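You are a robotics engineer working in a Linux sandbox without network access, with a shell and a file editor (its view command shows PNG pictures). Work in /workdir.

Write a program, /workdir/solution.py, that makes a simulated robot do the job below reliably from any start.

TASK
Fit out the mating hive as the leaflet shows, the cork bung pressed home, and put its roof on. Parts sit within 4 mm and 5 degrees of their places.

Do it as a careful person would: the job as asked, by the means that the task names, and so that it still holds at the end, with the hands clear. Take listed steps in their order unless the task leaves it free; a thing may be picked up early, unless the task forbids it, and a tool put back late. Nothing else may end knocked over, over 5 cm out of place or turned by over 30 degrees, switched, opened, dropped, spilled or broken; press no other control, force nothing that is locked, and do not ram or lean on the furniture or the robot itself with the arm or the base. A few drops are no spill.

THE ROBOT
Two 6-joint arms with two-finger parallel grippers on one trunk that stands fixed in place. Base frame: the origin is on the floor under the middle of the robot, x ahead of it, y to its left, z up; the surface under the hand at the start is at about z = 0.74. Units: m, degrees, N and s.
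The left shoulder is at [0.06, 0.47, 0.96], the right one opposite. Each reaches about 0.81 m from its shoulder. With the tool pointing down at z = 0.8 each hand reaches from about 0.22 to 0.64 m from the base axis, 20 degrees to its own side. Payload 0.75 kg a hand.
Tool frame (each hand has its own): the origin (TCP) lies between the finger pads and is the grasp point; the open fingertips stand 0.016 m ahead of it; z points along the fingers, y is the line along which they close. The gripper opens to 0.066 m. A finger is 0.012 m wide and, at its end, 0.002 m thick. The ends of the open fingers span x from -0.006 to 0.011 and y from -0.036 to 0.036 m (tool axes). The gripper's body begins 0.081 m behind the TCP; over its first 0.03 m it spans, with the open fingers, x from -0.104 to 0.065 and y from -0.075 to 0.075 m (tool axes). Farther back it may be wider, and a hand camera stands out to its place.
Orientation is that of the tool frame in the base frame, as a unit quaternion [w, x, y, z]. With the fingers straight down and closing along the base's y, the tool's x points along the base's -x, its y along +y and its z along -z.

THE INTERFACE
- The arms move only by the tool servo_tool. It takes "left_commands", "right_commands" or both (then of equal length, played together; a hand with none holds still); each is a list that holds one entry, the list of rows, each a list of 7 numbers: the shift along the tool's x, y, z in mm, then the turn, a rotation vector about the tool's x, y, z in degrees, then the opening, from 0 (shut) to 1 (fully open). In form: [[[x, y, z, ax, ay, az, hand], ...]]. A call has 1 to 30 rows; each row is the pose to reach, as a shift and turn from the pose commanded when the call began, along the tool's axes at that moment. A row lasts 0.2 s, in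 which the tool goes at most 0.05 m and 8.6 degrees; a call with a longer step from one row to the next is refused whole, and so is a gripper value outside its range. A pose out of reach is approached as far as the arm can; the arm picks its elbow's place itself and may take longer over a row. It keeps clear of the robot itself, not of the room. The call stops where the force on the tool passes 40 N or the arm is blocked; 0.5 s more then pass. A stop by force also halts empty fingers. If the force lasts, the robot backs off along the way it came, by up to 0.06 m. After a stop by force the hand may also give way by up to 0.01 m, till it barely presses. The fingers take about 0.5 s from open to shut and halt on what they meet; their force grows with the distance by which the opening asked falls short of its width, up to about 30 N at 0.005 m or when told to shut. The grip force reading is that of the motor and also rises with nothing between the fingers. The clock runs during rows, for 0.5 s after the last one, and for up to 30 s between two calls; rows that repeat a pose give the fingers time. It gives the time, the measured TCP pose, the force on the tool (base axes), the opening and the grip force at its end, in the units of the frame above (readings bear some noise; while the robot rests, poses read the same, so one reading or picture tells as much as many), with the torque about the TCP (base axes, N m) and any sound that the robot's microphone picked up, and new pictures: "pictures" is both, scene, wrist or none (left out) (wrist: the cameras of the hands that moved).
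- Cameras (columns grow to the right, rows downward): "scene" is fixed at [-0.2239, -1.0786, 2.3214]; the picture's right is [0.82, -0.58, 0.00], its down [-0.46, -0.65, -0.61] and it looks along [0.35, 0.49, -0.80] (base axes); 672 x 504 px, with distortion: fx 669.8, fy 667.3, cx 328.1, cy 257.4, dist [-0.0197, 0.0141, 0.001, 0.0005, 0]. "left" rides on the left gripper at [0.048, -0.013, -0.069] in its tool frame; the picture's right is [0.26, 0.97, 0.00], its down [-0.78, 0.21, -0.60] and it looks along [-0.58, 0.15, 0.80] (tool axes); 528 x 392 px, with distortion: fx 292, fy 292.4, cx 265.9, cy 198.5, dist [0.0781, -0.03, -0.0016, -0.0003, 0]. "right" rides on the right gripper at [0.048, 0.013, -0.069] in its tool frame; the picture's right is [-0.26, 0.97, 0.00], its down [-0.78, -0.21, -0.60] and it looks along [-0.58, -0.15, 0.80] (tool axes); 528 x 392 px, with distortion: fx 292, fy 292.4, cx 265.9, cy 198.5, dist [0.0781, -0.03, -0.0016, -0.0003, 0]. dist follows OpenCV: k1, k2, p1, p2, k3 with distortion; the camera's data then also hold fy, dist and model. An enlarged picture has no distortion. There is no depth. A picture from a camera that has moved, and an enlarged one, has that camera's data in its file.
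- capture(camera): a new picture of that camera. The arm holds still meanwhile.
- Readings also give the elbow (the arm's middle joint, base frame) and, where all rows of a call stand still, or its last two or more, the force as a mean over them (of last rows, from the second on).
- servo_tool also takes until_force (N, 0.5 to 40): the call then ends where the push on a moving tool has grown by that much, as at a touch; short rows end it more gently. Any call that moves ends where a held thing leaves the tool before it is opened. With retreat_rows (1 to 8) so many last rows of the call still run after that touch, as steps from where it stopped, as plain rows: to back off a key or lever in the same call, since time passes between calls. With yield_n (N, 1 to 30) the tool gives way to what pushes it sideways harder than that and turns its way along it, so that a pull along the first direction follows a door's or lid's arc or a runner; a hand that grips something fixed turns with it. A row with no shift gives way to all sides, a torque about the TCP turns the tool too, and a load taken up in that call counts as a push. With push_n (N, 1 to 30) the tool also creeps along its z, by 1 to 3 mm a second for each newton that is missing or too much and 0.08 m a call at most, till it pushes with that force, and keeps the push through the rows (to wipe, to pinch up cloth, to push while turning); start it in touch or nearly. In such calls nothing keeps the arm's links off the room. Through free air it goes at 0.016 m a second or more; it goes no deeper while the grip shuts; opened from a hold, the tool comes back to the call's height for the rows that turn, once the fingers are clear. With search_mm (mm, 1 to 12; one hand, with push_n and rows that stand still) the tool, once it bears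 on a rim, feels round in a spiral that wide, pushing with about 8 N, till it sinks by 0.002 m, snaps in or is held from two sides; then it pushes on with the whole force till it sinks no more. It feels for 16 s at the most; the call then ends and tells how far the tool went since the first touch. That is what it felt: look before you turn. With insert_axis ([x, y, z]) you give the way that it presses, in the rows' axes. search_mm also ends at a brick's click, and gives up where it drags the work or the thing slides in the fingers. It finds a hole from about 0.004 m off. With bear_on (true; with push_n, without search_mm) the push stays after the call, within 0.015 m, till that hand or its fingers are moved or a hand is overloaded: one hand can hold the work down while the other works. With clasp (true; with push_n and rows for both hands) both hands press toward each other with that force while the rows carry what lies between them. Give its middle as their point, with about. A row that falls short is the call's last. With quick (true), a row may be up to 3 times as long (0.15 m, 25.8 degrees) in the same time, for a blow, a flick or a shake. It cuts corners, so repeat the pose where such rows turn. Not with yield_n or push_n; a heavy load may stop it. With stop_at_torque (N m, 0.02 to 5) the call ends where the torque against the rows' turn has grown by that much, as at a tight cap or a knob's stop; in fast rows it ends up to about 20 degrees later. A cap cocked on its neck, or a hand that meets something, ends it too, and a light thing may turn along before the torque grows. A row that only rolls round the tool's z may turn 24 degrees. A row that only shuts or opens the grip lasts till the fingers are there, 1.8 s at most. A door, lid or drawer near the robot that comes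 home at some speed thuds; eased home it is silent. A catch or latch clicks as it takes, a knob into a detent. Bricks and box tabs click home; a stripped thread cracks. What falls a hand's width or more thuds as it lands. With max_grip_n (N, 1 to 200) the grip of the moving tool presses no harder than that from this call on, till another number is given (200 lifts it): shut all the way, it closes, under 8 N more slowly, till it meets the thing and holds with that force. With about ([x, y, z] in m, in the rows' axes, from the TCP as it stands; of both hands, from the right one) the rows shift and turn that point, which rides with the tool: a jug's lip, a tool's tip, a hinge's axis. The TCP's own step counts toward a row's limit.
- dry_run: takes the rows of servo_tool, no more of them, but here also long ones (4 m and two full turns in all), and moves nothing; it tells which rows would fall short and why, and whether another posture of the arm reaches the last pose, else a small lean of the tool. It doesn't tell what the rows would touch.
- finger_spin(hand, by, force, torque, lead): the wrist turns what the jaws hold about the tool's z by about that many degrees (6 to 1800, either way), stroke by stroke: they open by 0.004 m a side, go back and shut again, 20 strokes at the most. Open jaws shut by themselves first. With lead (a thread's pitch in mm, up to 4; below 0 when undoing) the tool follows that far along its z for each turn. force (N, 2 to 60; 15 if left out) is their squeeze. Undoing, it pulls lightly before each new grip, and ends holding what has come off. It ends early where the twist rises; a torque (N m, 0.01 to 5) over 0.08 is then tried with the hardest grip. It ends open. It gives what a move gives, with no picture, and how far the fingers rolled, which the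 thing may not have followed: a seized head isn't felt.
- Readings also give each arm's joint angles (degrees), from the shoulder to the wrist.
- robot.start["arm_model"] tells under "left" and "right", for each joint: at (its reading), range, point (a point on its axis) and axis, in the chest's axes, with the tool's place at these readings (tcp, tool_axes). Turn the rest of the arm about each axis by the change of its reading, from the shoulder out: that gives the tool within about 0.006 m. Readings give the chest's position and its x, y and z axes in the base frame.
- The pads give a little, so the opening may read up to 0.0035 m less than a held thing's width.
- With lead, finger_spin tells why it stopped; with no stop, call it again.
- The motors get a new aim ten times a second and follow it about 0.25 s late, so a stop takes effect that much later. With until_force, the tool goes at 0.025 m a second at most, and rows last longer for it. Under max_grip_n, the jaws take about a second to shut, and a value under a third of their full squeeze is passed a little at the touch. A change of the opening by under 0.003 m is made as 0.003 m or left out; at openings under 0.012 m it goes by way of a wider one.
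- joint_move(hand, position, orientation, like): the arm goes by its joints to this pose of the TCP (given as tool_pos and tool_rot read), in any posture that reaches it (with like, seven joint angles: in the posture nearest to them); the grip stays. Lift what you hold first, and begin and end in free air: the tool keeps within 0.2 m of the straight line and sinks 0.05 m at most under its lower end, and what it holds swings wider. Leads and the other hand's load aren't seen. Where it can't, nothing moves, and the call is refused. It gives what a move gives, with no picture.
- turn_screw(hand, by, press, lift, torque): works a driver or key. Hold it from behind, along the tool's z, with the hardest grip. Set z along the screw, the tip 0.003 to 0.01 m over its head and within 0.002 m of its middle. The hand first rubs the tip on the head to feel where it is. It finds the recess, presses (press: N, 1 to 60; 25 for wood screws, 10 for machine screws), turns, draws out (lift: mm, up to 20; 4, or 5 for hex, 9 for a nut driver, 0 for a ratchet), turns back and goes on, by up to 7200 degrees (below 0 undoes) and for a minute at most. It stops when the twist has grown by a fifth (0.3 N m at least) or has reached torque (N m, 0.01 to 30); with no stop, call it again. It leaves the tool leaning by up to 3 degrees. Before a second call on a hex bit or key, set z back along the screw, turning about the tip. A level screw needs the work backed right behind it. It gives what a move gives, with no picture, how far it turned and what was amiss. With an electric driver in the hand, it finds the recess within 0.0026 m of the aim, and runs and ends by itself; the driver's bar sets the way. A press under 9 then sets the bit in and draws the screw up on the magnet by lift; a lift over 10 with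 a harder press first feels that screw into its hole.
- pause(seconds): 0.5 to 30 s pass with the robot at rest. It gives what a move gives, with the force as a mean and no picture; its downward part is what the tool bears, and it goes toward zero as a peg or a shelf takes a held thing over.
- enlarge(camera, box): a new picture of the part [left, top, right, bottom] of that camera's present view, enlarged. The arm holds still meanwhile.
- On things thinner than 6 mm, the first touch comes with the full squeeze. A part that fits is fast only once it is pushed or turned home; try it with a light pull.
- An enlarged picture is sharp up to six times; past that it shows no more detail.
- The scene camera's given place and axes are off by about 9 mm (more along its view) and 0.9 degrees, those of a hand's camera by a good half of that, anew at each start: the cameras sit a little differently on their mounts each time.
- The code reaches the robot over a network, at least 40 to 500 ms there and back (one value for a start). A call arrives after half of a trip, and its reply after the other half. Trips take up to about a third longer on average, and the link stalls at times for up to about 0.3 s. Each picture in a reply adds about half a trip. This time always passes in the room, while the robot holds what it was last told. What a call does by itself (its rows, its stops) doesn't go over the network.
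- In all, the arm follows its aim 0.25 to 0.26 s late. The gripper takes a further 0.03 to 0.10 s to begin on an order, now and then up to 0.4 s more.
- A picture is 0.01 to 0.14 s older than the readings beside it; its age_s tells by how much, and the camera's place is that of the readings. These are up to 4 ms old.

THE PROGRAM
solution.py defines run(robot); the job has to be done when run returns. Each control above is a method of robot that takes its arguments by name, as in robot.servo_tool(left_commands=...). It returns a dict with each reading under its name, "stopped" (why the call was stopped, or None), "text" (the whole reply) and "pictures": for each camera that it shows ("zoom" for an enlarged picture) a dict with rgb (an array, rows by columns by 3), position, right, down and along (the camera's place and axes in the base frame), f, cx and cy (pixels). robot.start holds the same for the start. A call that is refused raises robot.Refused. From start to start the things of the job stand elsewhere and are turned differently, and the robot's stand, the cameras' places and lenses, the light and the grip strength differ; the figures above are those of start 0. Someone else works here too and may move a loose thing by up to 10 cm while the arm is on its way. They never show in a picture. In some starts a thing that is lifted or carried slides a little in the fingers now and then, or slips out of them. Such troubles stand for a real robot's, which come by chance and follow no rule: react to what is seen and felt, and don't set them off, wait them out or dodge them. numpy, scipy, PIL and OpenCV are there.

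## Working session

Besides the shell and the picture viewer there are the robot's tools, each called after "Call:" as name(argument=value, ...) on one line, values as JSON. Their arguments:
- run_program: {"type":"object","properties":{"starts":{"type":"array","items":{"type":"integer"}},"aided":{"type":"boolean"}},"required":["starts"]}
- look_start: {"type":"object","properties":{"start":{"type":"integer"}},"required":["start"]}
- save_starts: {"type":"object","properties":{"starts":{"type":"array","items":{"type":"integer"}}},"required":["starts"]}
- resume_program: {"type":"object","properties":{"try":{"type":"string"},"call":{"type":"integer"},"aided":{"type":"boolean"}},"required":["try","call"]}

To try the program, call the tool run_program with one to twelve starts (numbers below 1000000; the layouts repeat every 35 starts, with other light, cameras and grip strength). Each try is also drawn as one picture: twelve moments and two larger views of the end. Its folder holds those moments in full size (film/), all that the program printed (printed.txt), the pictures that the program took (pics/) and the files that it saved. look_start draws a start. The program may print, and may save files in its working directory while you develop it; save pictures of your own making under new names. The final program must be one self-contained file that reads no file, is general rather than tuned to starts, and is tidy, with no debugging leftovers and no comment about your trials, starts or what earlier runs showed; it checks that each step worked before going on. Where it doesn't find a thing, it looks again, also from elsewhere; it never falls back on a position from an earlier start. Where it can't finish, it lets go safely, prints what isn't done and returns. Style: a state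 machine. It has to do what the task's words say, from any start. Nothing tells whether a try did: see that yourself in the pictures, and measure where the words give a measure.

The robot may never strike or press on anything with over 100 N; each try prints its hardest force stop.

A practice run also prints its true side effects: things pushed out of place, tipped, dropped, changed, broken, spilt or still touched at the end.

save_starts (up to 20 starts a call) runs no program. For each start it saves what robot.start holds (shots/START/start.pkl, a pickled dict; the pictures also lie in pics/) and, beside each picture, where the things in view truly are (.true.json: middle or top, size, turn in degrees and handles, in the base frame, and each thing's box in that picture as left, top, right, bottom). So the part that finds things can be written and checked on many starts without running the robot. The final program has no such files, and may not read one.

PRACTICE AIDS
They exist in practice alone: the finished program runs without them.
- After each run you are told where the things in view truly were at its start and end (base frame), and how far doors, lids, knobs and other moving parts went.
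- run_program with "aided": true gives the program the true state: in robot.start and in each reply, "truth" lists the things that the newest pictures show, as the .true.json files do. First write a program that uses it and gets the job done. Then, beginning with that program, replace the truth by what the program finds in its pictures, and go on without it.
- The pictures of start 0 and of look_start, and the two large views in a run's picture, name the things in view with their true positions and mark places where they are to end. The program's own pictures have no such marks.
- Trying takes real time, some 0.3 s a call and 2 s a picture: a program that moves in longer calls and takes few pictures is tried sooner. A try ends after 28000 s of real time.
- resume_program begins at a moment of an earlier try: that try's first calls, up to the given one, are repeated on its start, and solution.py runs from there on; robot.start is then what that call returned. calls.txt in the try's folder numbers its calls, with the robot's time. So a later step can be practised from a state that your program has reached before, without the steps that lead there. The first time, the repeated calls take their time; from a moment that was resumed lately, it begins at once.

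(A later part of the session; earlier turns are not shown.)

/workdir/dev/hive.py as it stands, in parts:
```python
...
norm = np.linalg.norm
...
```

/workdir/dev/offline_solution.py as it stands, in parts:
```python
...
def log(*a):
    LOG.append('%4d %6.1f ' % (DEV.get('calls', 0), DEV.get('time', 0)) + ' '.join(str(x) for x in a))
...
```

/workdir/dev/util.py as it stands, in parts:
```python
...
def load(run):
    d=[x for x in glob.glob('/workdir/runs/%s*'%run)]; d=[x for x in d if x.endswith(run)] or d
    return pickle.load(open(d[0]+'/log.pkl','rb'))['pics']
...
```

```bash
cd /workdir; cat dev/hooks.py; cat dev/truth.py; sed -n 1,330p src/e_arm.py
```

```text
# ======== development hooks (not part of the final program)
import pickle, time, traceback
np.set_printoptions(precision=1, suppress=True, linewidth=200)
LOG, PICS, TRUTH, DEV = [], [], {}, {}
def log(*a):
    LOG.append('%4d %6.1f ' % (DEV.get('calls', 0), DEV.get('time', 0)) + ' '.join(str(x) for x in a))
def deg6(t): return np.r_[t[:3], np.degrees(t[3:])]
class Spy:
    def __init__(self, robot):
        self._r, self.start, self.Refused = robot, robot.start, robot.Refused
        self.note(robot.start)
    def note(self, r):
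        if r.get('truth'):
            DEV['truth'] = r['truth']; DEV.setdefault('history', []).append((DEV.get('calls', 0), r['truth']))
            names = {t['name'] for t in r['truth']}
            for n in names: TRUTH[n] = [t for t in r['truth'] if t['name'] == n] + [t for t in TRUTH.get(n, [])[sum(t['name'] == n for t in r['truth']):]]
        DEV['time'] = r.get('time_s', DEV.get('time', 0)); DEV['reply'] = r
        if 'left_tool_pos' in r: DEV['move'] = r
    def __getattr__(self, name):
        def call(**k):
            DEV['calls'] = DEV.get('calls', 0) + 1
            r = getattr(self._r, name)(**k); self.note(r)
            if r.get('stopped'): log('STOPPED', name, r['stopped'])
            for line in str(r.get('text', '')).splitlines():
                if any(w in line.lower() for w in ('sound', 'heard', 'short', 'slid', 'left the')): log('TEXT', line[:200])
            return r
        return call
def truth_error(thing):
    c = [true_pose(t) for t in DEV.get('truth', []) if NAMES.get(t['name']) == thing.name]
    if not c: return ''
    m = lambda T: apply(T, CENTRE[thing.name])[0]
    T = min(c, key=lambda T: norm(m(T) - m(thing.pose)))
    t = [t for t in DEV['truth'] if NAMES.get(t['name']) == thing.name and np.allclose(true_pose(t), T)][0]
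    return 'vs truth %s tilt %s/%.0f' % (m(thing.pose) - m(T), t['tilt'], np.degrees(np.arccos(np.clip(thing.pose[2, 2], -1, 1))))
def overlay(view, items, label):
    if not PICS or PICS[-1]['view'] is not view:
        if PICS: PICS[-1]['view'] = None
        PICS.append(dict(view=view, jpg=cv2.imencode('.jpg', np.ascontiguousarray(view.rgb[..., ::-1]).astype(np.uint8), [1, 93])[1], focal=view.focal, centre=view.centre, dots=[], label=[], call=DEV.get('calls'), fits=[]))
    PICS[-1]['dots'] += items; PICS[-1]['label'].append(label)
_follow, _match = Eyes.follow, View.match
def match(self, shape, M, covariance, bodies):
    m = _match(self, shape, M, covariance, bodies); DEV.setdefault('scores', []).append('%.2f/%.0f' % (m.score, surprise(M, m.pose, covariance)) if m else '-'); DEV['match'] = m
    return m
def follow(self, name, view, thing):
    cam = self.cameras[name]; before = thing.seen_from(cam)[0]; doubt = thing.doubt(cam); DEV['scores'] = []
    r = _follow(self, name, view, thing); M = thing.seen_from(cam)[0]
    index = view.samples(thing.shape, M, self.screens(name, thing))
    overlay(view, [(view.pixels(apply(M, thing.shape.points[index])).astype(np.float16), r)], '%s %s' % (thing.name, DEV['scores']))
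    PICS[-1]['fits'].append(dict(name=thing.name, before=before, after=M, doubt=doubt, camera=name, C=cam.pose, result=r, others=[(t.name, t.pose) for t in self.cell.things if t.known and t is not thing], arms=[(a.q, a.opening, a.tool.pose) for a in self.cell.arms]))
    log('  pic', len(PICS) - 1, name, thing.name, r, *DEV['scores'], 'len %.0f' % thing.shape.lengths[index].sum(), 'moved', deg6(log6(inv(before) @ M)), truth_error(thing))
    return r
Eyes.follow, View.match = follow, match
def traced(cls, name, text=None):
    f = getattr(cls, name)
    def g(self, *a, **k):
        t = time.process_time(); r = f(self, *a, **k)
        if text: log(text(self, r, *a), '(%.1fs)' % (time.process_time() - t) if time.process_time() - t > 2 else '')
        return r
    g.__name__ = name; setattr(cls, name, g)
def lean(g): return np.degrees(np.arccos(-g.tool[2, 2]))
def show(legs):
    f = lambda l: '%s%d>%s' % (l.arm.side[0].upper(), round(lean(l.grip)), 'air' if l.site.gates is None else l.site.base.name if l.site.base else '(%d,%d)' % tuple(l.site.local[:2, 3]))
    return ' '.join(map(f, legs)) if legs else 'NONE'
traced(Planner, 'plan', lambda s, r, thing, goals: 'PLAN %s %.1f %s' % (thing.name, r[0], show(r[1])))
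traced(Arm, 'settle', lambda s, r, T, *a: '    settle %s miss %.1f' % (s.side, s.miss(T)))
traced(Arm, 'swing', lambda s, r, p, *a: '    swing %s off %s' % (s.side, s.q - p[-1]))
traced(Arm, 'set_jaws', lambda s, r, o, *a: '    jaws %s %.0f -> %.1f force %s' % (s.side, o, s.opening, DEV['move'][s.side + '_finger_force']))
traced(Eyes, 'calibrate', lambda s, r, arm: 'calibrate %s %s %s %s' % (arm.side, arm.calibrated, DEV['scores'][-3:], deg6(log6(inv(arm.mount) @ arm.camera.local))))
traced(Job, 'lower', lambda s, r, arm, h, *a: '  lower %.1f height %.1f at %s' % (h, s.height(), deg6(log6(inv(s.site.pose) @ s.thing.pose))))
traced(Job, 'enter', lambda s, r, arm, g, *a: '  gate %.1f %s height %.1f at %s' % (g, r, s.height(), deg6(log6(inv(s.site.pose) @ s.thing.pose))))
traced(Job, 'check_hold', lambda s, r, arm: '  in hand %s' % deg6(log6(inv(PINCH) @ arm.held.local @ arm.grip.tool @ PINCH)))
traced(Stager, 'better_place', lambda s, r, u: 'STAGE %s' % ((r[0][:2, 3], [t.name for t in r[1]]) if r else None,))
traced(Arm, 'push', lambda s, r, f: '  push %s at %s force %s' % (f, deg6(log6(inv(DEV['job'].site.pose) @ DEV['job'].thing.pose)), DEV['move'][s.side + '_wrist_force']) )
def true_off(thing, site):
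    if not site.base: return ''
    root = site.bases[-1]; rel = inv(root.pose) @ site.pose
    R = [true_pose(t) for t in TRUTH.get({v: k for k, v in NAMES.items()}[root.name], [])]
    c = [t for t in DEV.get('truth', []) if NAMES.get(t['name']) == thing.name]
    if not R or not c: return ''
    R = min((R[0] @ h for h in HALF_TURN), key=lambda R: apart(R, root.pose)[1]); want = apply(R @ rel, CENTRE[thing.name])[0]
    t = min(c, key=lambda t: norm(np.array(t['centre']) * 1000 - want)); W = R @ rel
    return 'TRUE %s tilt %s yaw %.0f' % ((np.array(t['centre']) * 1000 - want) @ R[:3, :3], t['tilt'], (t['yaw'] - np.degrees(np.arctan2(W[1, 0], W[0, 0])) + 90) % 180 - 90)
traced(Job, 'verify', lambda s, r: 'RELEASED %s off %s %s' % (s.thing.name, deg6(log6(inv(s.site.pose) @ s.thing.pose)), true_off(s.thing, s.site)))
Thing.__repr__ = lambda s: s.name
_try_at, _spot = Finder.try_at, Finder.spot
def try_at(self, name, view, shape, T, size):
    r = _try_at(self, name, view, shape, T, size)
    if r[1] and (size < 2 or r[1].score > 0.45):
        ok = r[1].score > self.SURE.get(DEV['sought'].name, 0.5)
        overlay(view, [(view.pixels(apply(r[1].pose, shape.points[view.samples(shape, r[1].pose, self.eyes.screens(name))])).astype(np.float16), ok)], '%s %.2f' % (DEV['sought'].name[:5], r[1].score))
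        if size < 2: log('  pic', len(PICS) - 1, name, 'try', DEV['sought'].name, '%.2f %.2f' % (r[0], r[1].score), apply(self.eyes.cameras[name].pose @ r[1].pose, shape.middle)[0])
    return r
def spot(self, name, chart, thing, lenience):
    DEV['sought'] = thing; r = _spot(self, name, chart, thing, lenience)
    if r: log('FOUND', thing.name, thing.pose[:3, 3], truth_error(thing))
    return r
Finder.try_at, Finder.spot = try_at, spot
traced(Finder, 'look_down', lambda s, r, *a: 'look_down %s missing %s' % (np.array(a), s.missing()))
def stated(name):
    f = getattr(Job, name)
    def g(self, *a):
        log('==', name, self.thing.name if self.thing else '', *a, repr(self.trouble)[:150] if name == 'recover' else ''); return f(self, *a)
    setattr(Job, name, g)
for _n in ('reach', 'thumb', 'grasp', 'drag', 'carry', 'insert', 'shelve', 'release', 'recover', 'seek', 'give_up', 'finish', 'let_go', 'start_over', 'survey'): stated(_n)
def run(robot):
    job = None
    try:
        job = Job(Spy(robot)); DEV['job'] = job
        DEV.get('main', Job.run)(job)
    except BaseException:
        log(traceback.format_exc()); print(traceback.format_exc()[-300:])
    finally:
        for p in PICS: p['view'] = None
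        open('log.txt', 'w').write('\n'.join(LOG)); pickle.dump(dict(pics=PICS, data=DEV.get('data'), history=DEV.get('history')), open('log.pkl', 'wb'))
        print('fitted', len(job.cell.fitted) if job else None, 'troubles', job.troubles if job else None, 'calls', DEV.get('calls'), 'cpu %.0f' % time.process_time())
NAMES={'hive box':'box','frame stand':'stand','syrup feeder':'feeder','feeder float':'float','entrance slide':'slide','crown board':'crown board','queen cage':'cage','hive roof':'roof','cork bung':'cork','slotted block':'block','comb frame':'frame','queen excluder':'excluder'}
CENTRE={'box':(0,-15,65.25),'stand':(0,0,62.25),'feeder':(0,0,22),'float':(0,0,18),'slide':(0,-13,42),'crown board':(0,0,11.9),'cage':(0,0,33.5),'roof':(0,0,31),'cork':(0,0,10.8),'block':(0,0,17.5),'frame':(0,0,-50.15),'excluder':(0,0,-54.5)}
def true_pose(t):
    n=NAMES[t['name']]; tilt=t['tilt']
    if n=='slide' and tilt==90: tilt=-90
    return shift(*np.array(t['centre'])*1000)@turn('z',t['yaw'])@turn('x',tilt if tilt and abs(tilt)>20 else 0)@shift(*-np.array(CENTRE[n],float))


# ------------------------------------------------------------------------------------------- arms

UPPER, BEND, FORE, HAND = 305.8, 11.22, 300.0, 200.0
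OPEN, HOVER = 66.0, 45.0
DEAR = 25.0         # the least cost of a posture that draws on a safety margin
LOWEST, HIGHEST = np.array([-100, -60, 31, -125, 18, -168]), np.array([100, 66, 150, 125, 120, 168])


def joint_frames(q):
    """The frames of the six joints, after each has turned, and the tool's, from the shoulder."""
    frames = [turn('z', q[..., 0])]
    for link, axis, angle in ((0, 'y', q[..., 1] + BEND), (UPPER, 'y', q[..., 2] - BEND), (FORE, 'z', q[..., 3]),
                              (0, 'y', q[..., 4]), (0, 'z', q[..., 5])):
        frames.append(frames[-1] @ shift(z=link) @ turn(axis, angle))
    return frames + [frames[-1] @ shift(z=HAND)]


def joint_angles(T):
    """Joint angles, elbow up, for a tool pose from the shoulder; the arm is straight where it falls short."""
    wrist = T[..., :3, 3] - HAND * T[..., :3, 2]
    far = norm(wrist, axis=-1)
    bend = np.arccos(np.clip((far ** 2 - UPPER ** 2 - FORE ** 2) / (2 * UPPER * FORE), -1, 1))
    lift = np.arccos(wrist[..., 2] / far) - np.arctan2(FORE * np.sin(bend), UPPER + FORE * np.cos(bend))
    swing, lift, bend = np.degrees([np.arctan2(wrist[..., 1], wrist[..., 0]), lift, bend])
    M = inv(turn('z', swing) @ turn('y', lift + bend)) @ T
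    hand = np.degrees([np.arctan2(M[..., 1, 2], M[..., 0, 2]), np.arccos(np.clip(M[..., 2, 2], -1, 1)),
                       np.arctan2(M[..., 2, 1], -M[..., 2, 0])])
    return np.stack([swing, lift - BEND, bend + BEND, *hand], -1)


def weight_on_joints(frames):
    """Roughly the share of its greatest gravity torque that each joint bears."""
    elbow, wrist, hand = frames[2][..., :3, 3], frames[3][..., :3, 3], (frames[6] @ shift(-15, 0, -90))[..., :3, 3]
    centres = [hand * 0, (elbow + wrist + hand) / 3, (wrist + hand) / 2, hand, hand, hand]
    arms = [np.cross(centre - frame[..., :3, 3], (0, 0, -1)) for centre, frame in zip(centres, frames)]
    return np.stack([(arm * frame[..., :3, axis]).sum(-1) / most for arm, frame, axis, most in
                     zip(arms, frames, (2, 1, 1, 2, 1, 2), (1, 500, 350, 110, 110, 110))], -1)


def strain(q):
    """A cost that grows near the ends of the joints' ranges."""
    room = np.minimum(q - LOWEST, HIGHEST - q)
    return 2 * (np.maximum(0, 1 - room / (20, 10, 14, 40, 15, 15)) ** 2).sum(-1) + reserve((-room / (9, 3, 6, 9, 4, 4)).max(-1))


def reserve(share):
    """The cost of drawing on this share of a safety margin: so high that any other way is preferred."""
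    return np.where(share <= 0, 0, np.where(share < 1, DEAR * (1 + 2 * share), np.inf))


def finger_section(z):
    """Extent along x, and along y beyond the pinched face, of a finger at this z of the tool."""
    levels = (-82, -53, -44, -36, 16)
    return [np.interp(z, levels, v) for v in ((-23, -25, -23.5, -21.1, -2.4), (22, 29, 26, 18.1, 8),
                                              (9, 6.6, 5.7, 4.9, -0.5), (28, 26, 25, 24, 0.5))]


def finger_solids(side, half_opening, fat=0.0):
    def section(z):
        x0, x1, y0, y1 = finger_section(z)
        return cuboid(x0 - fat, x1 + fat, side * (half_opening + y0 - fat), side * (half_opening + y1 + fat), z, z + fat)
    return [(np.vstack([section(16), section(-36)]), 'black'),
            (np.vstack([section(z) for z in (-36, -44, -53, -82)]), 'plain')]


@lru_cache(maxsize=None)
def finger_balls(opening):
    """Points all over both fingers."""
    points = []
    for z in (16, 13, 10, 7, 3, -1, -6, -11, -17, -23, -29, -36, -44, -53, -65):
        x0, x1, y0, y1 = finger_section(z)
        points += [(x, side * (opening / 2 + y), z) for x in np.linspace(x0, x1, 3 if z > -15 else 4) for y in (y0, y1) for side in (-1, 1)]
    return np.array(points)


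class Joints(Node):
    """The pose that the motors' readings give, corrected for each joint's offset and its give under weight."""

    def __init__(self, belief, parent, readings):
        self.parent, self.readings = parent, readings
        root = np.diag([0.3, 0.45, 0.3, 1.9, 1.4, 1.9, 0, 0.15, 0.15, 0.25, 0.2, 0.1])
        root[0, 3] = -0.5           # the waist's offset partly makes up for the forearm's
        belief.enrol(self, root @ root.T)

    def reset(self):
        self.errors = np.zeros(12)
        self.loosen(self.prior, keep=0)
        self.nudge(0)

    def error(self, q):
        return self.errors[:6] + self.errors[6:] * weight_on_joints(joint_frames(q))

    def nudge(self, step):
        self.errors += step
        self.local = joint_frames(self.readings + self.error(self.readings))[-1]

    def sensitivity(self):
        frames = joint_frames(self.readings + self.error(self.readings))
        J = np.radians([adjoint(inv(frames[-1]) @ frame)[:, 3 + axis] for frame, axis in zip(frames, (2, 1, 1, 2, 1, 2))]).T
        return np.c_[J, J * weight_on_joints(frames)]


class Stopped(Exception):
    """The robot cut a move short."""


class Arm:
    """One arm. It aims past each joint's friction, and learns how far from every free move."""
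    SWAY = spread(0.4, 0.12)

    def __init__(self, robot, belief, side):
        self.robot, self.side, self.sign = robot, side, 1 if side == 'left' else -1
        model = robot.start['arm_model'][side]
        self.shoulder = shift(*1000 * (np.array(robot.start['chest position']) + model['point'][1]))
        tool = self.tool_reading(robot.start)
        self.mount = inv(tool) @ camera_reading(robot.start['pictures'][side])
        self.base = Node(belief, None, self.shoulder, spread(2.5, 0.28))
        self.joints = Joints(belief, self.base, joint_angles(inv(self.shoulder) @ tool))
        self.flange = Node(belief, self.joints, EYE4, spread(1.3, 0.15))
        self.tool = Node(belief, self.flange, EYE4, self.SWAY)
        self.camera = Node(belief, self.tool, self.mount, spread((3, 3, 7), 0.4))
        self.opening, self.jaws = 1000 * robot.start[side + '_opening'], OPEN
        self.other = self.held = self.grip = None
        self.calibrated = self.creeping = self.snapped = False
        self.wider, self.play_doubt = np.zeros(6), np.tile(np.diag([0.5, 0.02]), (6, 1, 1))
        self.aim = self.q + self.play(self.q)[0]
        self.fingers = [Shape(finger_solids(side, 0, 0.7), gap=50) for side in (-1, 1)]
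        y = -13 * self.sign
        self.palm = Shape([(cuboid(*size), 'hand') for size in (
            (-20, 20, -73, 73, -101, -72), (-30, 30, -30, 30, -215, -100), (-106, -20, -24, 24, -133, -90),
            (20, 66, y - 9, y + 9, -88, -66))], gap=50)
        self.link = Shape([(cuboid(-28, 28, -35, 35, -30, FORE), 'link')], gap=100)
        self.palm_balls = np.array([(0, v, -87, 24) for v in range(-56, 57, 28)] + [(0, 0, z, 38) for z in range(-125, -210, -25)]
                                   + [(-82, v, -111, 32) for v in (-8, 8)] + [(-45, 0, -115, 22), (55, y, -77, 16), (32, y, -80, 12)], float)

    # -- where the arm is, and where it would be

    @property
    def q(self):
        return self.joints.readings

    def tool_reading(self, reply):
        w, x, y, z = reply[self.side + '_tool_rot']
        return pose(1000 * np.array(reply[self.side + '_tool_pos']), Rotation.from_quat([x, y, z, w]).as_matrix())

    def read(self, reply):
        q = joint_angles(inv(self.shoulder) @ self.tool_reading(reply))
        keep = np.exp(-norm(q - self.q) / 40)
        self.tool.local = exp6(keep * log6(self.tool.local))
        self.tool.loosen((1 - keep ** 2) * self.SWAY, keep)
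        self.joints.readings, self.opening = q, 1000 * reply[self.side + '_opening']
        self.joints.nudge(0)

    def unlearn(self):
        """Drop what the pictures have taught about how the arm and its camera differ from their readings."""
        self.calibrated = False
        for node in (self.base, self.joints, self.flange, self.camera):
            node.reset()

    def frames(self, q):
        """Upper arm, forearm and tool as they truly stand at these readings."""
        frames = joint_frames(q + self.joints.error(q))
        return self.base.local @ frames[1], self.base.local @ frames[2], self.base.local @ frames[6] @ self.flange.local @ self.tool.local

    def solve(self, T):
        """The readings at which the tool truly is at T."""
        q = joint_angles(inv(self.base.local) @ T @ inv(self.flange.local @ self.tool.local))
        return q - self.joints.error(q - self.joints.errors[:6])

    def hand_bodies(self, tool, opening):
        return [(shape, tool @ shift(y=side * opening / 2)) for shape, side in zip(self.fingers, (-1, 1))] + [(self.palm, tool)]

    def bodies(self, q=None, fingers_only=False):
        upper, fore, tool = self.frames(self.q if q is None else q)
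        hand = self.hand_bodies(tool, self.opening)
        return hand[:2] if fingers_only else hand + [(self.link, upper), (self.link, fore)]

    def hand_balls(self, opening):
        """Centres and radii of balls that cover the hand, in the tool's frame."""
        tips = finger_balls(round(opening))
        return np.vstack([tips, self.palm_balls[:, :3]]), np.r_[np.zeros(len(tips)), self.palm_balls[:, 3] + 3]

    def balls(self, q, opening):
        (upper, fore, tool), (hand, radii) = self.frames(q), self.hand_balls(opening)
        along = shift(z=np.arange(0, FORE, 50))[:, :3, 3]
        centres = np.concatenate([apply(tool, hand), apply(fore, along), apply(upper, along[2:])], -2)
        return centres, np.r_[radii, np.full(2 * len(along) - 2, 47)]

    def laden_balls(self, q, opening=None):
        """Balls that cover the arm at each set of readings, with points all over what it holds."""
        centres, radii = self.balls(q, self.opening if opening is None else opening)
        if self.held:
            probes = apply(self.frames(q)[2] @ self.held.local, self.held.shape.probes)
            centres, radii = np.concatenate([centres, probes], -2), np.r_[radii, np.zeros(probes.shape[-2])]
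        return centres, radii

    # -- moving

    def play(self, q):
        """Middle and half width of the band of (aim - reading) within which each joint sticks."""
        lean = np.sin(np.radians(q[1] + BEND)) - 0.5
        return (np.array([0, -1.38 - 1.2 * lean, -0.46, 0, 0.1, 0]),
                np.array([0.19, 1.19 + 0.62 * lean, 0.47, 0.14, 0.24, 0.13]) + self.wider)

    def learn(self, miss, way, travel):
        """Correct the notions of the aim and of the play from how far the driven joints missed."""
        for j in range(6):
            P, h = self.play_doubt[j], np.array([1.0, -way[j]])
            P += np.diag([0.002 + (0.004 * travel) ** 2, 0.0002])
            if way[j]:
                gain = P @ h / (h @ P @ h + 0.015 + min(0.06, (0.01 * travel) ** 2))
                self.aim[j] += gain[0] * miss[j]
                self.wider[j] = np.clip(self.wider[j] + gain[1] * miss[j], -0.12, 0.4)
                P -= np.outer(gain, h @ P)

    def lose_aim(self):
        """The robot has changed the aim by itself, to about where the arm is."""
        self.aim = self.q + self.play(self.q)[0]
        self.play_doubt[:, 0, 0] += 0.5

    def send(self, aims, jaws, **options):
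        """Play the aims as rows, in as few calls as they fit."""
        poses = joint_frames(np.vstack([self.aim, aims]))[-1]
        first = 0
        while first < len(aims):
            twists = np.array([log6(inv(poses[first]) @ T) for T in poses[first + 1:first + 31]])
            count = int(np.cumprod(norm(twists[:, 3:], axis=1) < 2.9).sum())
            rows = np.c_[twists[:count, :3], np.degrees(twists[:count, 3:]), np.clip(jaws[first:first + count] / OPEN, 0, 1)]
            reply = self.robot.servo_tool(**{self.side + '_commands': [rows.tolist()]}, **options)
            first += count
            self.aim, self.jaws, self.creeping = np.array(aims[first - 1]), jaws[first - 1], True
            self.snapped |= 'snap' in reply['text']
            for arm in (self, self.other):
                arm.read(reply)
            if reply['stopped']:
                self.lose_aim()
                raise Stopped(reply['stopped'])

    def drive(self, path, jaws=None, free=True, hold=1):
        """Lead the readings through the path, one row for each of its points. The jaws narrow early and widen late."""
        start = q = self.q
        aim, aims, way = self.aim, [], np.zeros(6)
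        for goal in path:
            middle, half = self.play(goal)
            step = np.sign(goal - q) * (np.abs(goal - q) > 0.06)
            if not aims:
                aim = q + middle + np.where(step != 0, step * half, np.clip(aim - q - middle, -half, half))
                aims.append(aim)
            aim = np.where(step != 0, goal + middle + step * half, aim)
            q, way = np.where(step != 0, goal, q), np.where(step != 0, step, way)
            aims.append(aim)
        aims = subdivided(np.vstack([self.aim, aims, [aim] * hold]), 46, 8)
        jaws = self.jaws if jaws is None else jaws
        self.send(aims, np.where(2 * np.arange(1, len(aims) + 1) < len(aims), min(jaws, self.jaws), jaws))
        if free:
            self.learn(self.q - q, way, norm(q - start))

    def swing(self, waypoints, jaws=None):
        """Go through joint-space waypoints, starting and ending gently."""
        fine = subdivided(np.vstack([self.q, waypoints]), 4, 1)
        fine = np.vstack([self.q, fine])
        effort = np.r_[0, np.cumsum(row_shares(fine, *((26, 6) if self.held else (36, 7.2))))]
        count = int(effort[-1] + 2.5)
        speed = np.minimum(1, np.minimum(np.arange(count) + 0.8, np.arange(count)[::-1] + 0.4) / 2)
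        marks = effort[-1] * np.cumsum(speed) / speed.sum()
        self.drive(np.stack([np.interp(marks, effort, angle) for angle in fine.T], 1), jaws)

    def glide(self, T, step=12.0, **options):
        """Take the tool along a straight line to T, at about step a row."""
        length, angle = apart(self.tool.pose, T)
        count = int(max(length / step, angle / 4) + 1.5)
        shares = np.linspace(0, 1, count + 1)[1:]
        path = self.solve(between(self.tool.pose, T, shares + 0.15 * np.sin(np.pi * shares) * shares))
        if (path[:, 2] < BEND + 8).any():
            raise Stopped('out of reach')
        self.drive(path, **options)

    def miss(self, T):
        """How far the held thing, or else the fingertips, are at worst from where the pose T would have them."""
        points = apply(self.held.local, self.held.shape.corners) if self.held else cuboid(-15, 15, -15, 15, -15, 15)
        return norm((apply(self.tool.pose, points) - apply(T, points)) * (1, 1, 0.5), axis=1).max()

    def settle(self, T, tolerance=0.7, tries=6):
        """Nudge the tool until it is at T; the tolerance grows with each try."""
        for k in range(tries):
            if self.miss(T) < tolerance + 0.08 * k:
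                return
            self.glide(T)

    def has(self, grip):
        """Whether the shut jaws stand as far apart as they would on this grip."""
        return max(grip.width - 5.5, 0.3) < self.opening < grip.width + 3

    def push(self, force):
        """Push straight down with this force."""
        axis = -self.tool.pose[2, :3]
        self.send(np.tile(self.aim, (15, 1)), np.full(15, self.jaws), push_n=force, insert_axis=axis.tolist())
        self.lose_aim()

    def set_jaws(self, opening, rows=2):
        self.send(np.tile(self.aim, (rows, 1)), np.full(rows, float(opening)))

    def unhand(self, gap):
        """Let go, leaving this gap at each finger. A finger that is under the thing is drawn out."""
        self.set_jaws(self.grip.width + 2 * gap)
        self.held = None
        if abs(self.tool.pose[2, 1]) > 0.7:
            self.glide(self.tool.pose @ shift(z=-16), 6, free=False)


def row_shares(path, length, angle):
    """How many rows of this length or angle each step of a joint-space path needs."""
    tools = joint_frames(path)[-1]
    steps = inv(tools[:-1]) @ tools[1:]
    turned = np.degrees(np.arccos(np.clip((np.trace(steps, axis1=1, axis2=2) - 2) / 2, -1, 1)))
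    return np.max([norm(steps[:, :3, 3], axis=1) / length, turned / angle, np.abs(np.diff(path, axis=0)).max(1) / (1.3 * angle)], 0)


def subdivided(path, length, angle):
    """The path, less its first point, with steps no larger than this length and angle at the tool."""
    return np.vstack([np.linspace(a, b, int(n) + 2)[1:] for a, b, n in zip(path, path[1:], row_shares(path, length, angle))])


def camera_reading(picture):
    axes = np.c_[picture['right'], picture['down'], picture['along']]
    return pose(1000 * np.array(picture['position']), Rotation.from_matrix(axes).as_matrix())
```

```bash
cd /workdir; ls runs | sed 's/_start.*//' | uniq -c; f=$(ls -d runs/019_* | head -1); grep -n -i -E 'float|feeder' $f/log.txt | cut -c1-200 | head -90
```

```text
      1 002
      1 003
      1 004
      1 006
      3 007
      2 008
      3 009
      2 010
      1 011
     12 012
      6 013
     12 015
     12 017
     12 018
     12 019
     12 020
      2 021
      1 022
      7 024
      6 025
      4 026
     12 027
      4 028
     12 029
4:   5    8.3 look_down [ 520 -620  440    0    0] missing [box, roof, stand, crown board, block, feeder, slide, cage, float, float, cork] (9.9s)
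13:  12   25.0 look_down [520 400 440   0   0] missing [box, roof, block, feeder, slide, cage, float, float] (10.0s)
19:  17   39.8   pic 9 left try feeder 0.73 0.62 [ 320.7 -156.9  759.5]
20:  17   39.8 FOUND feeder [ 320.4 -155.6  739.9] vs truth [-5.6  3.4 -0.1] tilt 0/0
21:  17   39.8 look_down [520 130 440   0   0] missing [roof, block, slide, cage, float, float] (10.5s)
29:  24   54.4   pic 17 right try float 0.77 0.74 [ 309.3 -499.1  758.7]
30:  24   54.4 FOUND float [ 309.7 -499.9  740. ] vs truth [ 0.7 -3.   0. ] tilt 0/0
31:  24   54.4 look_down [ 520 -370  440    0    0] missing [slide, float] (7.5s)
34:  27   66.8   pic 18 right feeder True 0.65/5 0.65/0 len 824 moved [-1.1 -1.4  0.4 -0.1  0.2  0.2] vs truth [-3.7  1.  -0.2] tilt 0/0
36:  28   66.8   pic 19 right try float 0.73 0.69 [ 359.9 -288.6  759.3]
37:  28   66.8 FOUND float [ 359.6 -289.   740. ] vs truth [-1.4  0.1  0. ] tilt 0/0
51:  41  106.4   pic 23 right feeder True 0.59/4 0.59/1 len 1258 moved [ 1.6 -0.3 -0.   0.  -0.1 -0.3] vs truth [-1.   1.5 -0.2] tilt 0/0
56:  44  113.6   pic 24 right feeder True 0.72/4 0.72/1 len 1055 moved [-0.1 -1.1  0.1 -0.1 -0.   0.1] vs truth [-0.8 -0.5 -0.3] tilt 0/0
71:  63  172.0   pic 28 right feeder True 0.48/1 0.49/0 len 200 moved [-0.2 -0.3  0.3 -0.   0.   0. ] vs truth [-1.  -0.7 -0.3] tilt 0/0
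86:  76  210.6   pic 32 right feeder None len 0 moved [0. 0. 0. 0. 0. 0.] vs truth [-1.  -0.9 -0.3] tilt 0/0
92:  79  218.2   pic 33 right feeder True 0.65/1 0.64/0 len 1509 moved [-0.2 -0.1  0.2  0.   0.   0.1] vs truth [-1.1 -1.1 -0.2] tilt 0/0
121: 108  294.5   pic 40 right feeder True 0.61/2 0.61/1 len 1270 moved [ 0.5  0.  -0.2  0.  -0.  -0.1] vs truth [-1.2 -1.1 -0.3] tilt 0/0
140: 126  344.2 PLAN feeder 0.6 R12>box 
156: 142  386.8 PLAN feeder 0.3 R12>box 
158: 142  386.8 PLAN feeder 0.3 R12>box 
159: 142  386.8 == reach feeder 
161: 145  395.3   pic 52 right feeder True 0.67/3 0.66/1 len 948 moved [-0.3 -0.8 -0.4  0.   0.   0.1] vs truth [-1.4 -1.4 -0.3] tilt 0/0
162: 145  395.3 == grasp feeder 
163: 148  398.5   pic 53 right feeder True 0.64/1 0.64/0 len 940 moved [ 0.  -0.1 -0.1  0.  -0.1  0. ] vs truth [-1.4 -1.5 -0.3] tilt 0/0
167: 158  411.4   pic 54 right feeder True 0.59/3 0.59/0 len 782 moved [-1.7 -0.1  0.1  0.   0.1  0. ] vs truth [-1.2 -0.9 -0.9] tilt 0/1
169: 158  411.4 == carry feeder 
172: 161  424.6 == insert feeder 
175: 165  428.5   pic 55 left feeder True 0.71/13 0.71/3 len 963 moved [-0.8 -0.3 -4.9  0.2 -0.7 -0.1] vs truth [-3.  -1.1  0.4] tilt 2/1
177: 166  428.5   pic 56 right feeder True 0.56/13 0.56/0 len 799 moved [ 0.   0.  -0.4  0.1 -0.   0. ] vs truth [-2.9 -1.8  0.5] tilt 2/1
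181: 170  434.0   pic 57 left feeder True 0.72/2 0.72/1 len 966 moved [ 0.2 -0.2 -0.2 -0.1 -0.2 -0.1] vs truth [-2.3 -1.6 -0.2] tilt 1/0
183: 171  434.0   pic 58 right feeder True 0.57/9 0.52/0 len 799 moved [ 0.  -0.  -0.2 -0.  -0.   0. ] vs truth [-2.3 -1.6 -0.2] tilt 1/0
187: 174  438.4   pic 59 left feeder True 0.73/1 0.73/0 len 855 moved [ 0.9 -0.3 -0.  -0.3 -0.7 -0.1] vs truth [-3.  -1.1 -0.2] tilt 1/1
189: 175  438.4   pic 60 right feeder True 0.58/4 0.50/1 len 789 moved [-0.   0.  -0.1  0.   0.   0. ] vs truth [-3.  -1.3  0.7] tilt 1/1
192: 177  444.0 == release feeder 
196: 183  451.1   pic 61 right feeder True 0.66/9 0.66/2 len 948 moved [-1.  -0.6  4.4 -0.1 -0.3 -0. ] vs truth [-2.  -1.9  3.5] tilt 0/0
198: 184  451.1   pic 62 left feeder True 0.67/21 0.78/2 len 751 moved [ 0.4 -0.3 -1.8  0.1  0.1  0.2] vs truth [-2.3 -1.5  1.9] tilt 0/0
199: 184  451.1 RELEASED feeder off [-0.6 -0.9  2.7 -0.  -0.2  0.1] TRUE [-0.7 -0.9  1. ] tilt 0 yaw -0 
200: 184  451.1 PLAN float 0.0 R0>feeder 
202: 184  451.1 PLAN float 0.0 R0>feeder 
203: 184  451.1 == reach float 
205: 187  463.2   pic 63 right float True 0.62/6 0.63/1 len 473 moved [ 0.4  1.3  0.5  0.  -0.  -0.1] vs truth [-1.2 -3.   0.2] tilt 0/0
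206: 187  463.2 == grasp float 
207: 190  466.4   pic 64 right float True 0.58/1 0.58/0 len 469 moved [-0.2  0.   0.1 -0.  -0.  -0. ] vs truth [-1.2 -2.9  0.2] tilt 0/0
211: 198  476.7   pic 65 right float True 0.45/1 0.45/0 len 303 moved [ 0.1  0.7  0.9  0.2 -0.  -0. ] vs truth [-2.4 -2.8 -0.3] tilt 0/1
213: 198  476.7 == carry float 
216: 200  484.6 == insert float 
219: 203  487.1   pic 66 left feeder True 0.70/2 0.75/1 len 559 moved [ 0.1  0.1  0.2 -0.1  0.   0. ] vs truth [-2.3 -1.6  2. ] tilt 0/0
220: 203  487.1   pic 66 left float True 0.62/0 0.61/0 len 369 moved [-0.1  0.5  0.7 -0.   0.1  0. ] vs truth [-2.9 -2.1 -0.2] tilt 0/0
222: 204  487.1   pic 67 right feeder True 0.62/10 0.63/1 len 762 moved [ 0.  -0.2  0.6  0.2 -0.  -0.1] vs truth [-2.2 -1.4  2.2] tilt 0/0
223: 204  487.1   pic 67 right float True 0.49/0 0.49/0 len 301 moved [ 0.   0.   0.   0.  -0.1  0. ] vs truth [-2.9 -2.2 -0.1] tilt 0/0
227: 208  492.9   pic 68 left feeder True 0.65/6 0.76/1 len 587 moved [-0.4 -0.7 -2.5 -0.1  0.2  0. ] vs truth [-1.7 -0.8 -0.2] tilt 0/0
228: 208  492.9   pic 68 left float True 0.68/0 0.68/0 len 289 moved [-0.  -0.3  0.1 -0.1  0.1  0. ] vs truth [-1.9 -2.2 -0. ] tilt 0/0
230: 209  492.9   pic 69 right feeder True 0.59/5 0.61/1 len 627 moved [ 0.3  0.8 -0.6 -0.1  0.  -0. ] vs truth [-2.2 -1.5 -0.8] tilt 0/0
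231: 209  492.9   pic 69 right float True 0.55/0 0.55/0 len 301 moved [ 0.   0.   0.   0.  -0.1 -0. ] vs truth [-2.  -1.2 -0.1] tilt 0/0
234: 211  498.7 == release float 
238: 217  505.9   pic 70 right feeder True 0.62/2 0.62/0 len 813 moved [ 0.1  0.1 -0.3  0.   0.   0. ] vs truth [-2.3 -1.6 -0.9] tilt 0/0
239: 217  505.9   pic 70 right float True 0.60/1 0.60/0 len 405 moved [ 1.1  0.3  0.8 -0.1  0.2  0. ] vs truth [-2.3 -2.   0.1] tilt 0/0
241: 218  505.9   pic 71 left feeder True 0.76/0 0.66/1 len 592 moved [-0.  -0.  -0.1  0.   0.   0. ] vs truth [-2.2 -1.6 -0.9] tilt 0/0
242: 218  505.9   pic 71 left float True 0.70/1 0.71/0 len 77 moved [ 0.1  0.2 -0.6 -0.   0.1  0. ] vs truth [-2.4 -1.9 -0.5] tilt 0/0
243: 218  505.9 RELEASED float off [ 1.2  0.4  0.2 -0.1  0.3  0. ] TRUE [ 0.5 -1.5  0.8] tilt 0 yaw -44 
244: 218  505.9 PLAN float 0.2 R12>feeder 
246: 218  505.9 PLAN float 0.2 R12>feeder 
247: 218  505.9 == reach float 
249: 222  519.4   pic 72 right float True 0.68/7 0.68/1 len 456 moved [-1.8 -0.3  0.1  0.   0.1 -0.2] vs truth [-0.2 -2.3  0. ] tilt 0/0
250: 222  519.4 == grasp float 
251: 225  522.7   pic 73 right float True 0.65/1 0.65/1 len 456 moved [-0.1  0.1  0.2 -0.  -0.   0. ] vs truth [-0.2 -2.3  0. ] tilt 0/0
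255: 232  532.0   pic 74 right float True 0.56/2 0.50/0 len 313 moved [-0.3 -0.1  1.2 -0.2  0.5  0. ] vs truth [-1.8 -2.1  0.2] tilt 0/0
257: 232  532.0 == carry float 
260: 235  544.1 == insert float 
263: 238  546.7   pic 75 left feeder True 0.73/1 0.72/0 len 549 moved [-0.   0.1  0.  -0.   0.   0. ] vs truth [-2.2 -1.9 -0.9] tilt 0/0
264: 238  546.7   pic 75 left float True 0.56/1 0.56/0 len 385 moved [ 0.5  0.1  0.3  0.4 -0.8 -0. ] vs truth [-2.3 -2.2  0.2] tilt 1/1
266: 239  546.7   pic 76 right feeder True 0.74/2 0.75/0 len 615 moved [-0.  -0.   0.   0.2 -0.  -0. ] vs truth [-2.2 -1.8 -0.9] tilt 0/0
267: 239  546.7   pic 76 right float True 0.59/0 0.60/0 len 310 moved [ 0.   0.1  0.   0.  -0.  -0. ] vs truth [-2.5 -1.5  0. ] tilt 1/1
271: 243  552.5   pic 77 left feeder True 0.73/1 0.72/0 len 653 moved [ 0.1  0.1 -0.1 -0.   0.  -0. ] vs truth [-2.2 -1.8 -0.9] tilt 0/0
272: 243  552.5   pic 77 left float True 0.61/1 0.61/0 len 315 moved [ 0.5 -0.  -0.3  0.2 -0.1 -0. ] vs truth [-2.1 -1.7 -0.2] tilt 0/0
274: 244  552.5   pic 78 right feeder True 0.75/1 0.76/0 len 607 moved [ 0.  0. -0.  0. -0. -0.] vs truth [-2.2 -1.8 -0.9] tilt 0/0
275: 244  552.5   pic 78 right float True 0.65/1 0.65/0 len 306 moved [-0.  0.  0. -0.  0. -0.] vs truth [-2.2 -1.8 -0.3] tilt 0/0
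278: 246  558.1 == release float 
282: 252  565.4   pic 79 right feeder True 0.72/1 0.72/0 len 889 moved [-0.1  0.1  0.  -0.   0.   0. ] vs truth [-2.2 -1.9 -0.9] tilt 0/0
283: 252  565.4   pic 79 right float True 0.64/1 0.64/0 len 456 moved [-0.2 -0.7  1.1  0.1 -0.2  0.2] vs truth [-1.7 -2.6  0.2] tilt 0/0
285: 253  565.4   pic 80 left feeder True 0.69/1 0.68/0 len 673 moved [-0.   0.1 -0.  -0.   0.  -0. ] vs truth [-2.2 -1.9 -0.9] tilt 0/0
286: 253  565.4   pic 80 left float True 0.66/1 0.66/0 len 84 moved [ 0.1 -0.1 -0.7  0.1  0.1  0. ] vs truth [-1.7 -2.5 -0.5] tilt 0/0
287: 253  565.4 RELEASED float off [-0.1 -0.8  0.3  0.2 -0.2  0.2] TRUE [ 0.5 -1.5  0.8] tilt 0 yaw -56 (2.0s)
```

```bash
cd /workdir; for d in runs/018_* runs/019_* runs/025_* runs/027_*; do echo "$d: $(grep -E 'RELEASED (float|feeder)' $d/log.txt | sed -E 's/.*RELEASED ([a-z]+) off \[ *([^ ]+) +([^ ]+) +([^ ]+)[^]]*\] *(TRUE \[[^]]*\])?.*/\1 (\2 \3 \4) \5/' | tr '\n' '|')"; done
```

```text
runs/018_start140: feeder (0.7 1.2 0.1) TRUE [0.4 0.5 1. ]|float (1.5 1.5 0.3) TRUE [1.4 0.2 0.6]|float (-0.1 0.9 0.3) TRUE [0.3 0.2 0.6]|
runs/018_start142: feeder (0.8 0.9 0.1) TRUE [0.1 1.7 0.9]|float (0.3 0.3 0.4) TRUE [-0.4  0.   0.5]|float (-0.3 -0. 0.2) TRUE [-1.6 -0.1  0.8]|
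runs/018_start143: feeder (1.1 -0.4 0.3) TRUE [-0.9  0.7  0.9]|float (-0.7 -0. 0.2) TRUE [-0.   0.4  0.7]|float (0.5 0.1 0.4) TRUE [ 0.2 -0.5  0.7]|
runs/018_start144: float (0.1 -0.7 0.) |float (0.9 -0.4 0.) |feeder (-0.5 -0.5 0.1) TRUE [-0.8  0.2  0.9]|float (0.2 -1.1 0.4) TRUE [2.  0.4 0.8]|float (0.7 -0.4 0.4) TRUE [0.7 0.1 0.7]|
runs/018_start147: feeder (1.8 0.4 -0.1) TRUE [0.5 0.1 0.9]|float (0.3 -0.7 0.3) TRUE [0.8 0.2 0.7]|float (-0.7 0.2 1.) TRUE [-0.9 -1.2  0.8]|
runs/018_start148: feeder (-0.5 0.7 0.3) TRUE [0.2 1.2 1. ]|float (-1.1 0. 0.4) TRUE [-1.1  0.9  0.7]|float (-0.5 1.3 0.2) TRUE [-1.2  1.7  0.7]|
runs/018_start152: feeder (1.2 -0.1 0.3) TRUE [-0.7 -0.9  0.9]|float (0.4 0.1 0.3) TRUE [ 0.3 -0.2  0.4]|float (-1.6 -1. 0.6) TRUE [-1.7  0.8  0.8]|
runs/018_start153: feeder (-0.4 0.4 -0.) |feeder (-0.5 -1. 0.2) TRUE [-0.7 -1.5  1. ]|float (-0.4 0. 0.) |float (-1. -1.5 0.3) TRUE [-1.7 -0.4  0.7]|float (-0.5 0.6 0.) |float (-1. -0.4 0.3) TRUE [-0.9 -0.7  0.6]|
runs/018_start155: feeder (0.9 -1.4 0.1) TRUE [ 1.2 -1.1  1. ]|float (-1.1 0.8 0.4) TRUE [-0.5 -1.5  0.7]|float (-0.2 -0. -0.1) TRUE [ 1.6 -0.8  0.7]|
runs/018_start156: feeder (0.5 -0.1 0.4) TRUE [-1.   0.4  0.9]|float (-1.7 -1.9 0.2) TRUE [-1.9 -1.9  0.5]|float (1.2 0.4 0.9) TRUE [-1.1 -0.9  0.5]|
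runs/018_start157: 
runs/018_start159: feeder (1.1 0.6 0.) TRUE [0.1 0.7 1. ]|float (-1.2 -1.1 0.4) TRUE [1.2 0.5 0.7]|float (1.1 -1. 0.5) TRUE [0.8 0.3 0.7]|
runs/019_start157: feeder (-0.6 -0.9 2.7) TRUE [-0.7 -0.9  1. ]|float (1.2 0.4 0.2) TRUE [ 0.5 -1.5  0.8]|float (-0.1 -0.8 0.3) TRUE [ 0.5 -1.5  0.8]|
runs/019_start176: feeder (-0.1 -0.9 -0.1) TRUE [-0.4 -2.1  0.9]|float (-0.9 0.2 0.3) TRUE [-1.  -0.8  0.5]|float (0.9 -0.5 0.6) TRUE [ 1.  -0.2  0.6]|
runs/019_start178: feeder (1.6 -1.5 0.4) TRUE [-0.9  0.7  0.9]|float (-0.7 -0.8 0.4) TRUE [-1.2  0.1  0.5]|float (-0.6 -0. 0.2) TRUE [0.1 0.1 0.8]|
runs/019_start179: float (0.5 -0.2 0.) |float (0.2 0.3 0.) |feeder (-1. -0.4 0.3) TRUE [-0.8  0.2  1. ]|float (1.4 1.3 0.5) TRUE [1.9 2.2 0.5]|float (-0.5 -0.3 -0.2) TRUE [-1.4  0.2  0.2]|
runs/019_start180: feeder (0.6 0.7 0.) TRUE [0.5 2.  0.9]|float (0.3 0.3 0.4) TRUE [-0.1  0.7  0.8]|float (-0.8 0.4 0.7) TRUE [-1.1  0.5  0.9]|
runs/019_start181: feeder (1.7 0. 1.) TRUE [-0.5  0.   0.9]|float (0.3 1.4 -0.4) TRUE [-0.2  1.4  0. ]|float (1.4 0.7 -0.3) TRUE [-0.9  0.2  0.1]|
runs/019_start184: feeder (-0.1 -0.2 -0.1) TRUE [-0.8  0.2  1. ]|float (-1. -0.3 0.8) TRUE [-1.3  0.2  0.3]|float (0.3 -1.1 0.3) TRUE [-0.4 -0.1  0.8]|
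runs/019_start185: feeder (0.5 -0.4 0.3) TRUE [-0.5  1.1  1. ]|float (0.8 -0.6 0.3) TRUE [ 0.1 -0.1  0.6]|float (-1.2 0.1 0.4) TRUE [0.2 0.  0.8]|
runs/019_start186: feeder (-0.8 -0.2 0.) |feeder (-0.6 -1.2 0.1) TRUE [-0.1  1.4  1. ]|float (-1.3 -0.6 0.4) TRUE [1.1 0.9 0.8]|float (-0.4 -0.4 0.1) TRUE [0.2 0.1 0.7]|
runs/019_start189: feeder (-0.5 -0.1 -0.) TRUE [-0.4 -0.3  0.9]|float (0.5 -0.4 0.) |float (-1.1 -0.9 0.6) TRUE [1.3 1.2 0.8]|float (-0.5 0.4 0.3) TRUE [-0.6  0.3  0.6]|
runs/019_start192: feeder (-1.4 -0.8 0.1) TRUE [-0.7 -0.9  0.9]|float (-0.2 0.8 0.5) TRUE [-0.4 -0.9  0.8]|float (-0.1 -2.4 0.5) TRUE [ 0.2 -2.6  0.8]|
runs/019_start193: feeder (-1. -0.2 0.1) TRUE [ 1.1 -0.2  0.9]|float (-1.3 -0.1 0.6) TRUE [-1.3  2.6  0.7]|float (0.6 0.6 0.5) TRUE [-1.4 -0.3  0.6]|
runs/025_start125: feeder (0.5 0.4 -0.) |feeder (0.8 0.2 0.) |float (0.6 1.1 0.3) |float (-1.2 1.7 0.3) |
runs/025_start32: feeder (-0.3 -0.9 0.2) |float (0.6 -1.1 0.4) |float (-0.9 -0.2 0.6) |
runs/025_start33: feeder (-1.1 -0.4 0.3) |float (0.3 0.3 0.1) |float (-0.8 0.2 0.3) |
runs/025_start34: feeder (0.1 -0.9 0.1) |float (-0.1 0.5 0.3) |float (0.3 -0.2 0.5) |
runs/025_start59: feeder (2.4 0.2 0.6) |float (-0.3 0.4 0.1) |float (0.1 1.4 -0.2) |
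runs/025_start90: feeder (0.1 -0.4 -0.) |feeder (0.3 0.7 0.2) |float (-0.4 0.5 0.4) |float (-1. -0. 0.3) |
runs/027_start351: feeder (-0.1 0.3 0.2) |float (-1.3 -1.1 0.3) |float (0.1 -0.9 0.4) |
runs/027_start353: feeder (0.7 -1.1 0.5) |float (-1. -0.8 0.3) |float (-0.3 -1.4 0.6) |
runs/027_start355: feeder (-0.5 0.9 0.) |float (-0.6 -0.8 0.4) |float (-1. -0.6 0.2) |
runs/027_start357: feeder (0.2 0.3 0.3) |float (-0.3 -0.5 0.3) |float (-0. -0.2 -0.1) |
runs/027_start358: feeder (3.1 0.1 3.2) |feeder (-0.1 0.9 -0.1) |float (-0.8 -1.5 0.4) |float (0.3 -0.1 0.3) |
runs/027_start360: feeder (-0.6 -0.3 0.2) |float (2.8 0.8 0.3) |float (-0.7 -1.1 0.3) |
runs/027_start362: feeder (1.5 0.2 0.4) |float (1.3 -0.6 0.2) |float (-1.6 -0.1 0.2) |
runs/027_start364: feeder (-1.5 0.8 5.2) |float (0.6 -0.1 0.) |float (-0.1 0.1 -0.1) |float (1.5 1.2 0.5) |
runs/027_start366: feeder (2. 1.1 0.4) |float (-0.5 -1.6 0.3) |float (-0.2 -0.2 1.1) |
runs/027_start367: feeder (-0.5 -0.1 0.5) |float (0.5 -0.1 -0.3) |float (-0.1 -0.5 0.3) |
runs/027_start369: feeder (0.2 -0.4 0.3) |float (-0.7 -1.5 0.2) |float (-1.9 -0.8 0.3) |
runs/027_start378: feeder (-0. 0.1 0.) |feeder (-0.7 -1. 0.1) |float (-0.3 -1.5 0.1) |float (-0.9 1. -0.4) |
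```

```bash
cd /workdir; python3 - <<'E'
import pickle,glob,numpy as np
np.set_printoptions(precision=1,suppress=True)
for d in sorted(glob.glob('runs/01[89]_*')):
    try: h=pickle.load(open(d+'/log.pkl','rb'))['history']
    except Exception as e: print(d,e); continue
    if not h: continue
    out=[];last=None
    for call,truth in h:
        box=[t for t in truth if t['name']=='hive box']
        if not box: continue
        b=box[0]; a=np.radians(b['yaw']); R=np.array([[np.cos(a),-np.sin(a),0],[np.sin(a),np.cos(a),0],[0,0,1]])
        o=np.array(b['centre'])*1000*(1,1,0)+R@(0,15,0)
        row={}
        for t in truth:
            p=(np.array(t['centre'])*1000-o)@R
            if t['name']=='syrup feeder' and np.linalg.norm(p-(67.5,0,840))<6: row['F']=p[:2]-(67.5,0)
            if t['name']=='feeder float':
                for s in (-1,1):
                    if np.linalg.norm(p-(67.5,27.6*s,840))<8 and p[2]<841.5: row['f%+d'%s]=p[:2]-(67.5,27.6*s)
        for k,v in row.items():
            out.append((k,call,v))
    s=''
    for k in ('F','f-1','f+1'):
        v=[x for x in out if x[0]==k]
        if v: s+=' %s %s->%s'%(k,v[0][2],v[-1][2])
    print(d[5:],s)
E
```

```text
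018_start140  F [0.4 0.5]->[1.5 1.4] f-1 [2.  1.9]->[3.1 2.9] f+1 [0.9 1.9]->[2.  2.8]
018_start142  F [0.1 1.7]->[1.1 0.6] f-1 [0.2 2.2]->[2.1 1.2] f+1 [-0.9  1.1]->[2.1 1. ]
018_start143  F [-0.9  0.7]->[1.1 0.6] f-1 [-0.9  0.3]->[-0.9  0.3] f+1 [-0.9  1.1]->[0.1 1.1]
018_start144  F [1.2 1.2]->[0.5 0. ] f-1 [ 0.7 -0.2]->[ 1.5 -0.4] f+1 [-0.2 -0.4]->[ 0.5 -0.6]
018_start147  F [1.4 0.6]->[0.8 1.2] f-1 [2.  0.9]->[3.2 1.4] f+1 [ 0.2 -0.4]->[ 1.1 -0. ]
018_start148  F [0.2 1.2]->[1.2 1.2] f-1 [-1.3  1.8]->[2.7 0.8] f+1 [-1.3  2.6]->[0.7 2.6]
018_start152  F [-0.7 -0.9]->[ 1.4 -0.1] f-1 [-2.4  0.7]->[2.8 2.2] f+1 [-1.7 -0.2]->[0.4 0.5]
018_start153  F [-0.7 -1.5]->[ 1.8 -1.8] f-1 [-1.9 -1.2]->[ 0.1 -1.4] f+1 [-1.4 -1.4]->[ 1.8 -1. ]
018_start155  F [ 1.2 -1.1]->[ 1.2 -1.6] f-1 [ 0.2 -2.9]->[ 0.7 -2.7] f+1 [ 1.3 -1. ]->[ 2.  -1.6]
018_start156  F [-1.   0.4]->[ 1.3 -1.3] f-1 [-1.9 -1.4]->[ 1.3 -3. ] f+1 [-2.6 -1.2]->[ 1.7 -3.6]
018_start157 
018_start159  F [0.1 0.7]->[1.1 0.6] f-1 [1.1 1.2]->[2.2 2.2] f+1 [2.1 2. ]->[2.1 2. ]
019_start157  F [-0.7 -0.9]->[ 1.2 -0.5] f-1 [-0.2 -2.4]->[ 1.2 -2. ] f+1 [-0.7 -1.3]->[ 1.  -2.2]
019_start176  F [-0.4 -2.1]->[ 1.2 -0.5] f-1 [-1.7 -1.6]->[-0.3 -1.3] f+1 [ 0.6 -1.3]->[1.8 0.2]
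019_start178  F [0.1 0.7]->[1.1 0.6] f-1 [-0.9  1.3]->[1.1 1.2] f+1 [-0.9  1.1]->[0.1 1.1]
019_start179  F [0.2 1.2]->[1.5 0. ] f-1 [0.7 1.8]->[1.5 0.6] f+1 [-1.2 -0.4]->[ 0.5 -0.6]
019_start180  F [0.5 2. ]->[0.5 1. ] f-1 [1.5 1.6]->[1.5 1.6] f+1 [-0.5  1.4]->[0.5 1.4]
019_start181  F [-0.5 -0. ]->[ 0.5 -0. ] f-1 [0.5 1.6]->[0.5 1.6] f+1 [-0.5  0.4]->[0.5 0.4]
019_start184  F [-0.8  0.2]->[-0.8  0.2] f-1 [-2.3 -0.3]->[-0.2 -1.2] f+1 [-1.2 -0.4]->[-0.2 -2.4]
019_start185  F [-0.5  1.1]->[0.5 1. ] f-1 [0.6 0.4]->[2.6 0.2] f+1 [0.4 0.5]->[2.4 0.3]
019_start186  F [-0.1  1.4]->[1.3 1. ] f-1 [0.6 1.4]->[0.6 1.2] f+1 [0.1 1.3]->[1.3 2.1]
019_start189  F [-0.4 -0.3]->[-0.6  0.9] f-1 [1.5 0.4]->[0.8 0.5] f+1 [1.6 1.3]->[0.9 1.5]
019_start192  F [-0.7 -0.9]->[ 1.4 -1.5] f-1 [-1.4 -1.7]->[-0.  -1.3] f+1 [-1.  -3.5]->[ 0.3 -3.4]
019_start193  F [ 1.1 -0.2]->[1.8 0.8] f-1 [0.4 0. ]->[ 2.4 -0.4] f+1 [-0.6  2.5]->[2.3 1.8]
```

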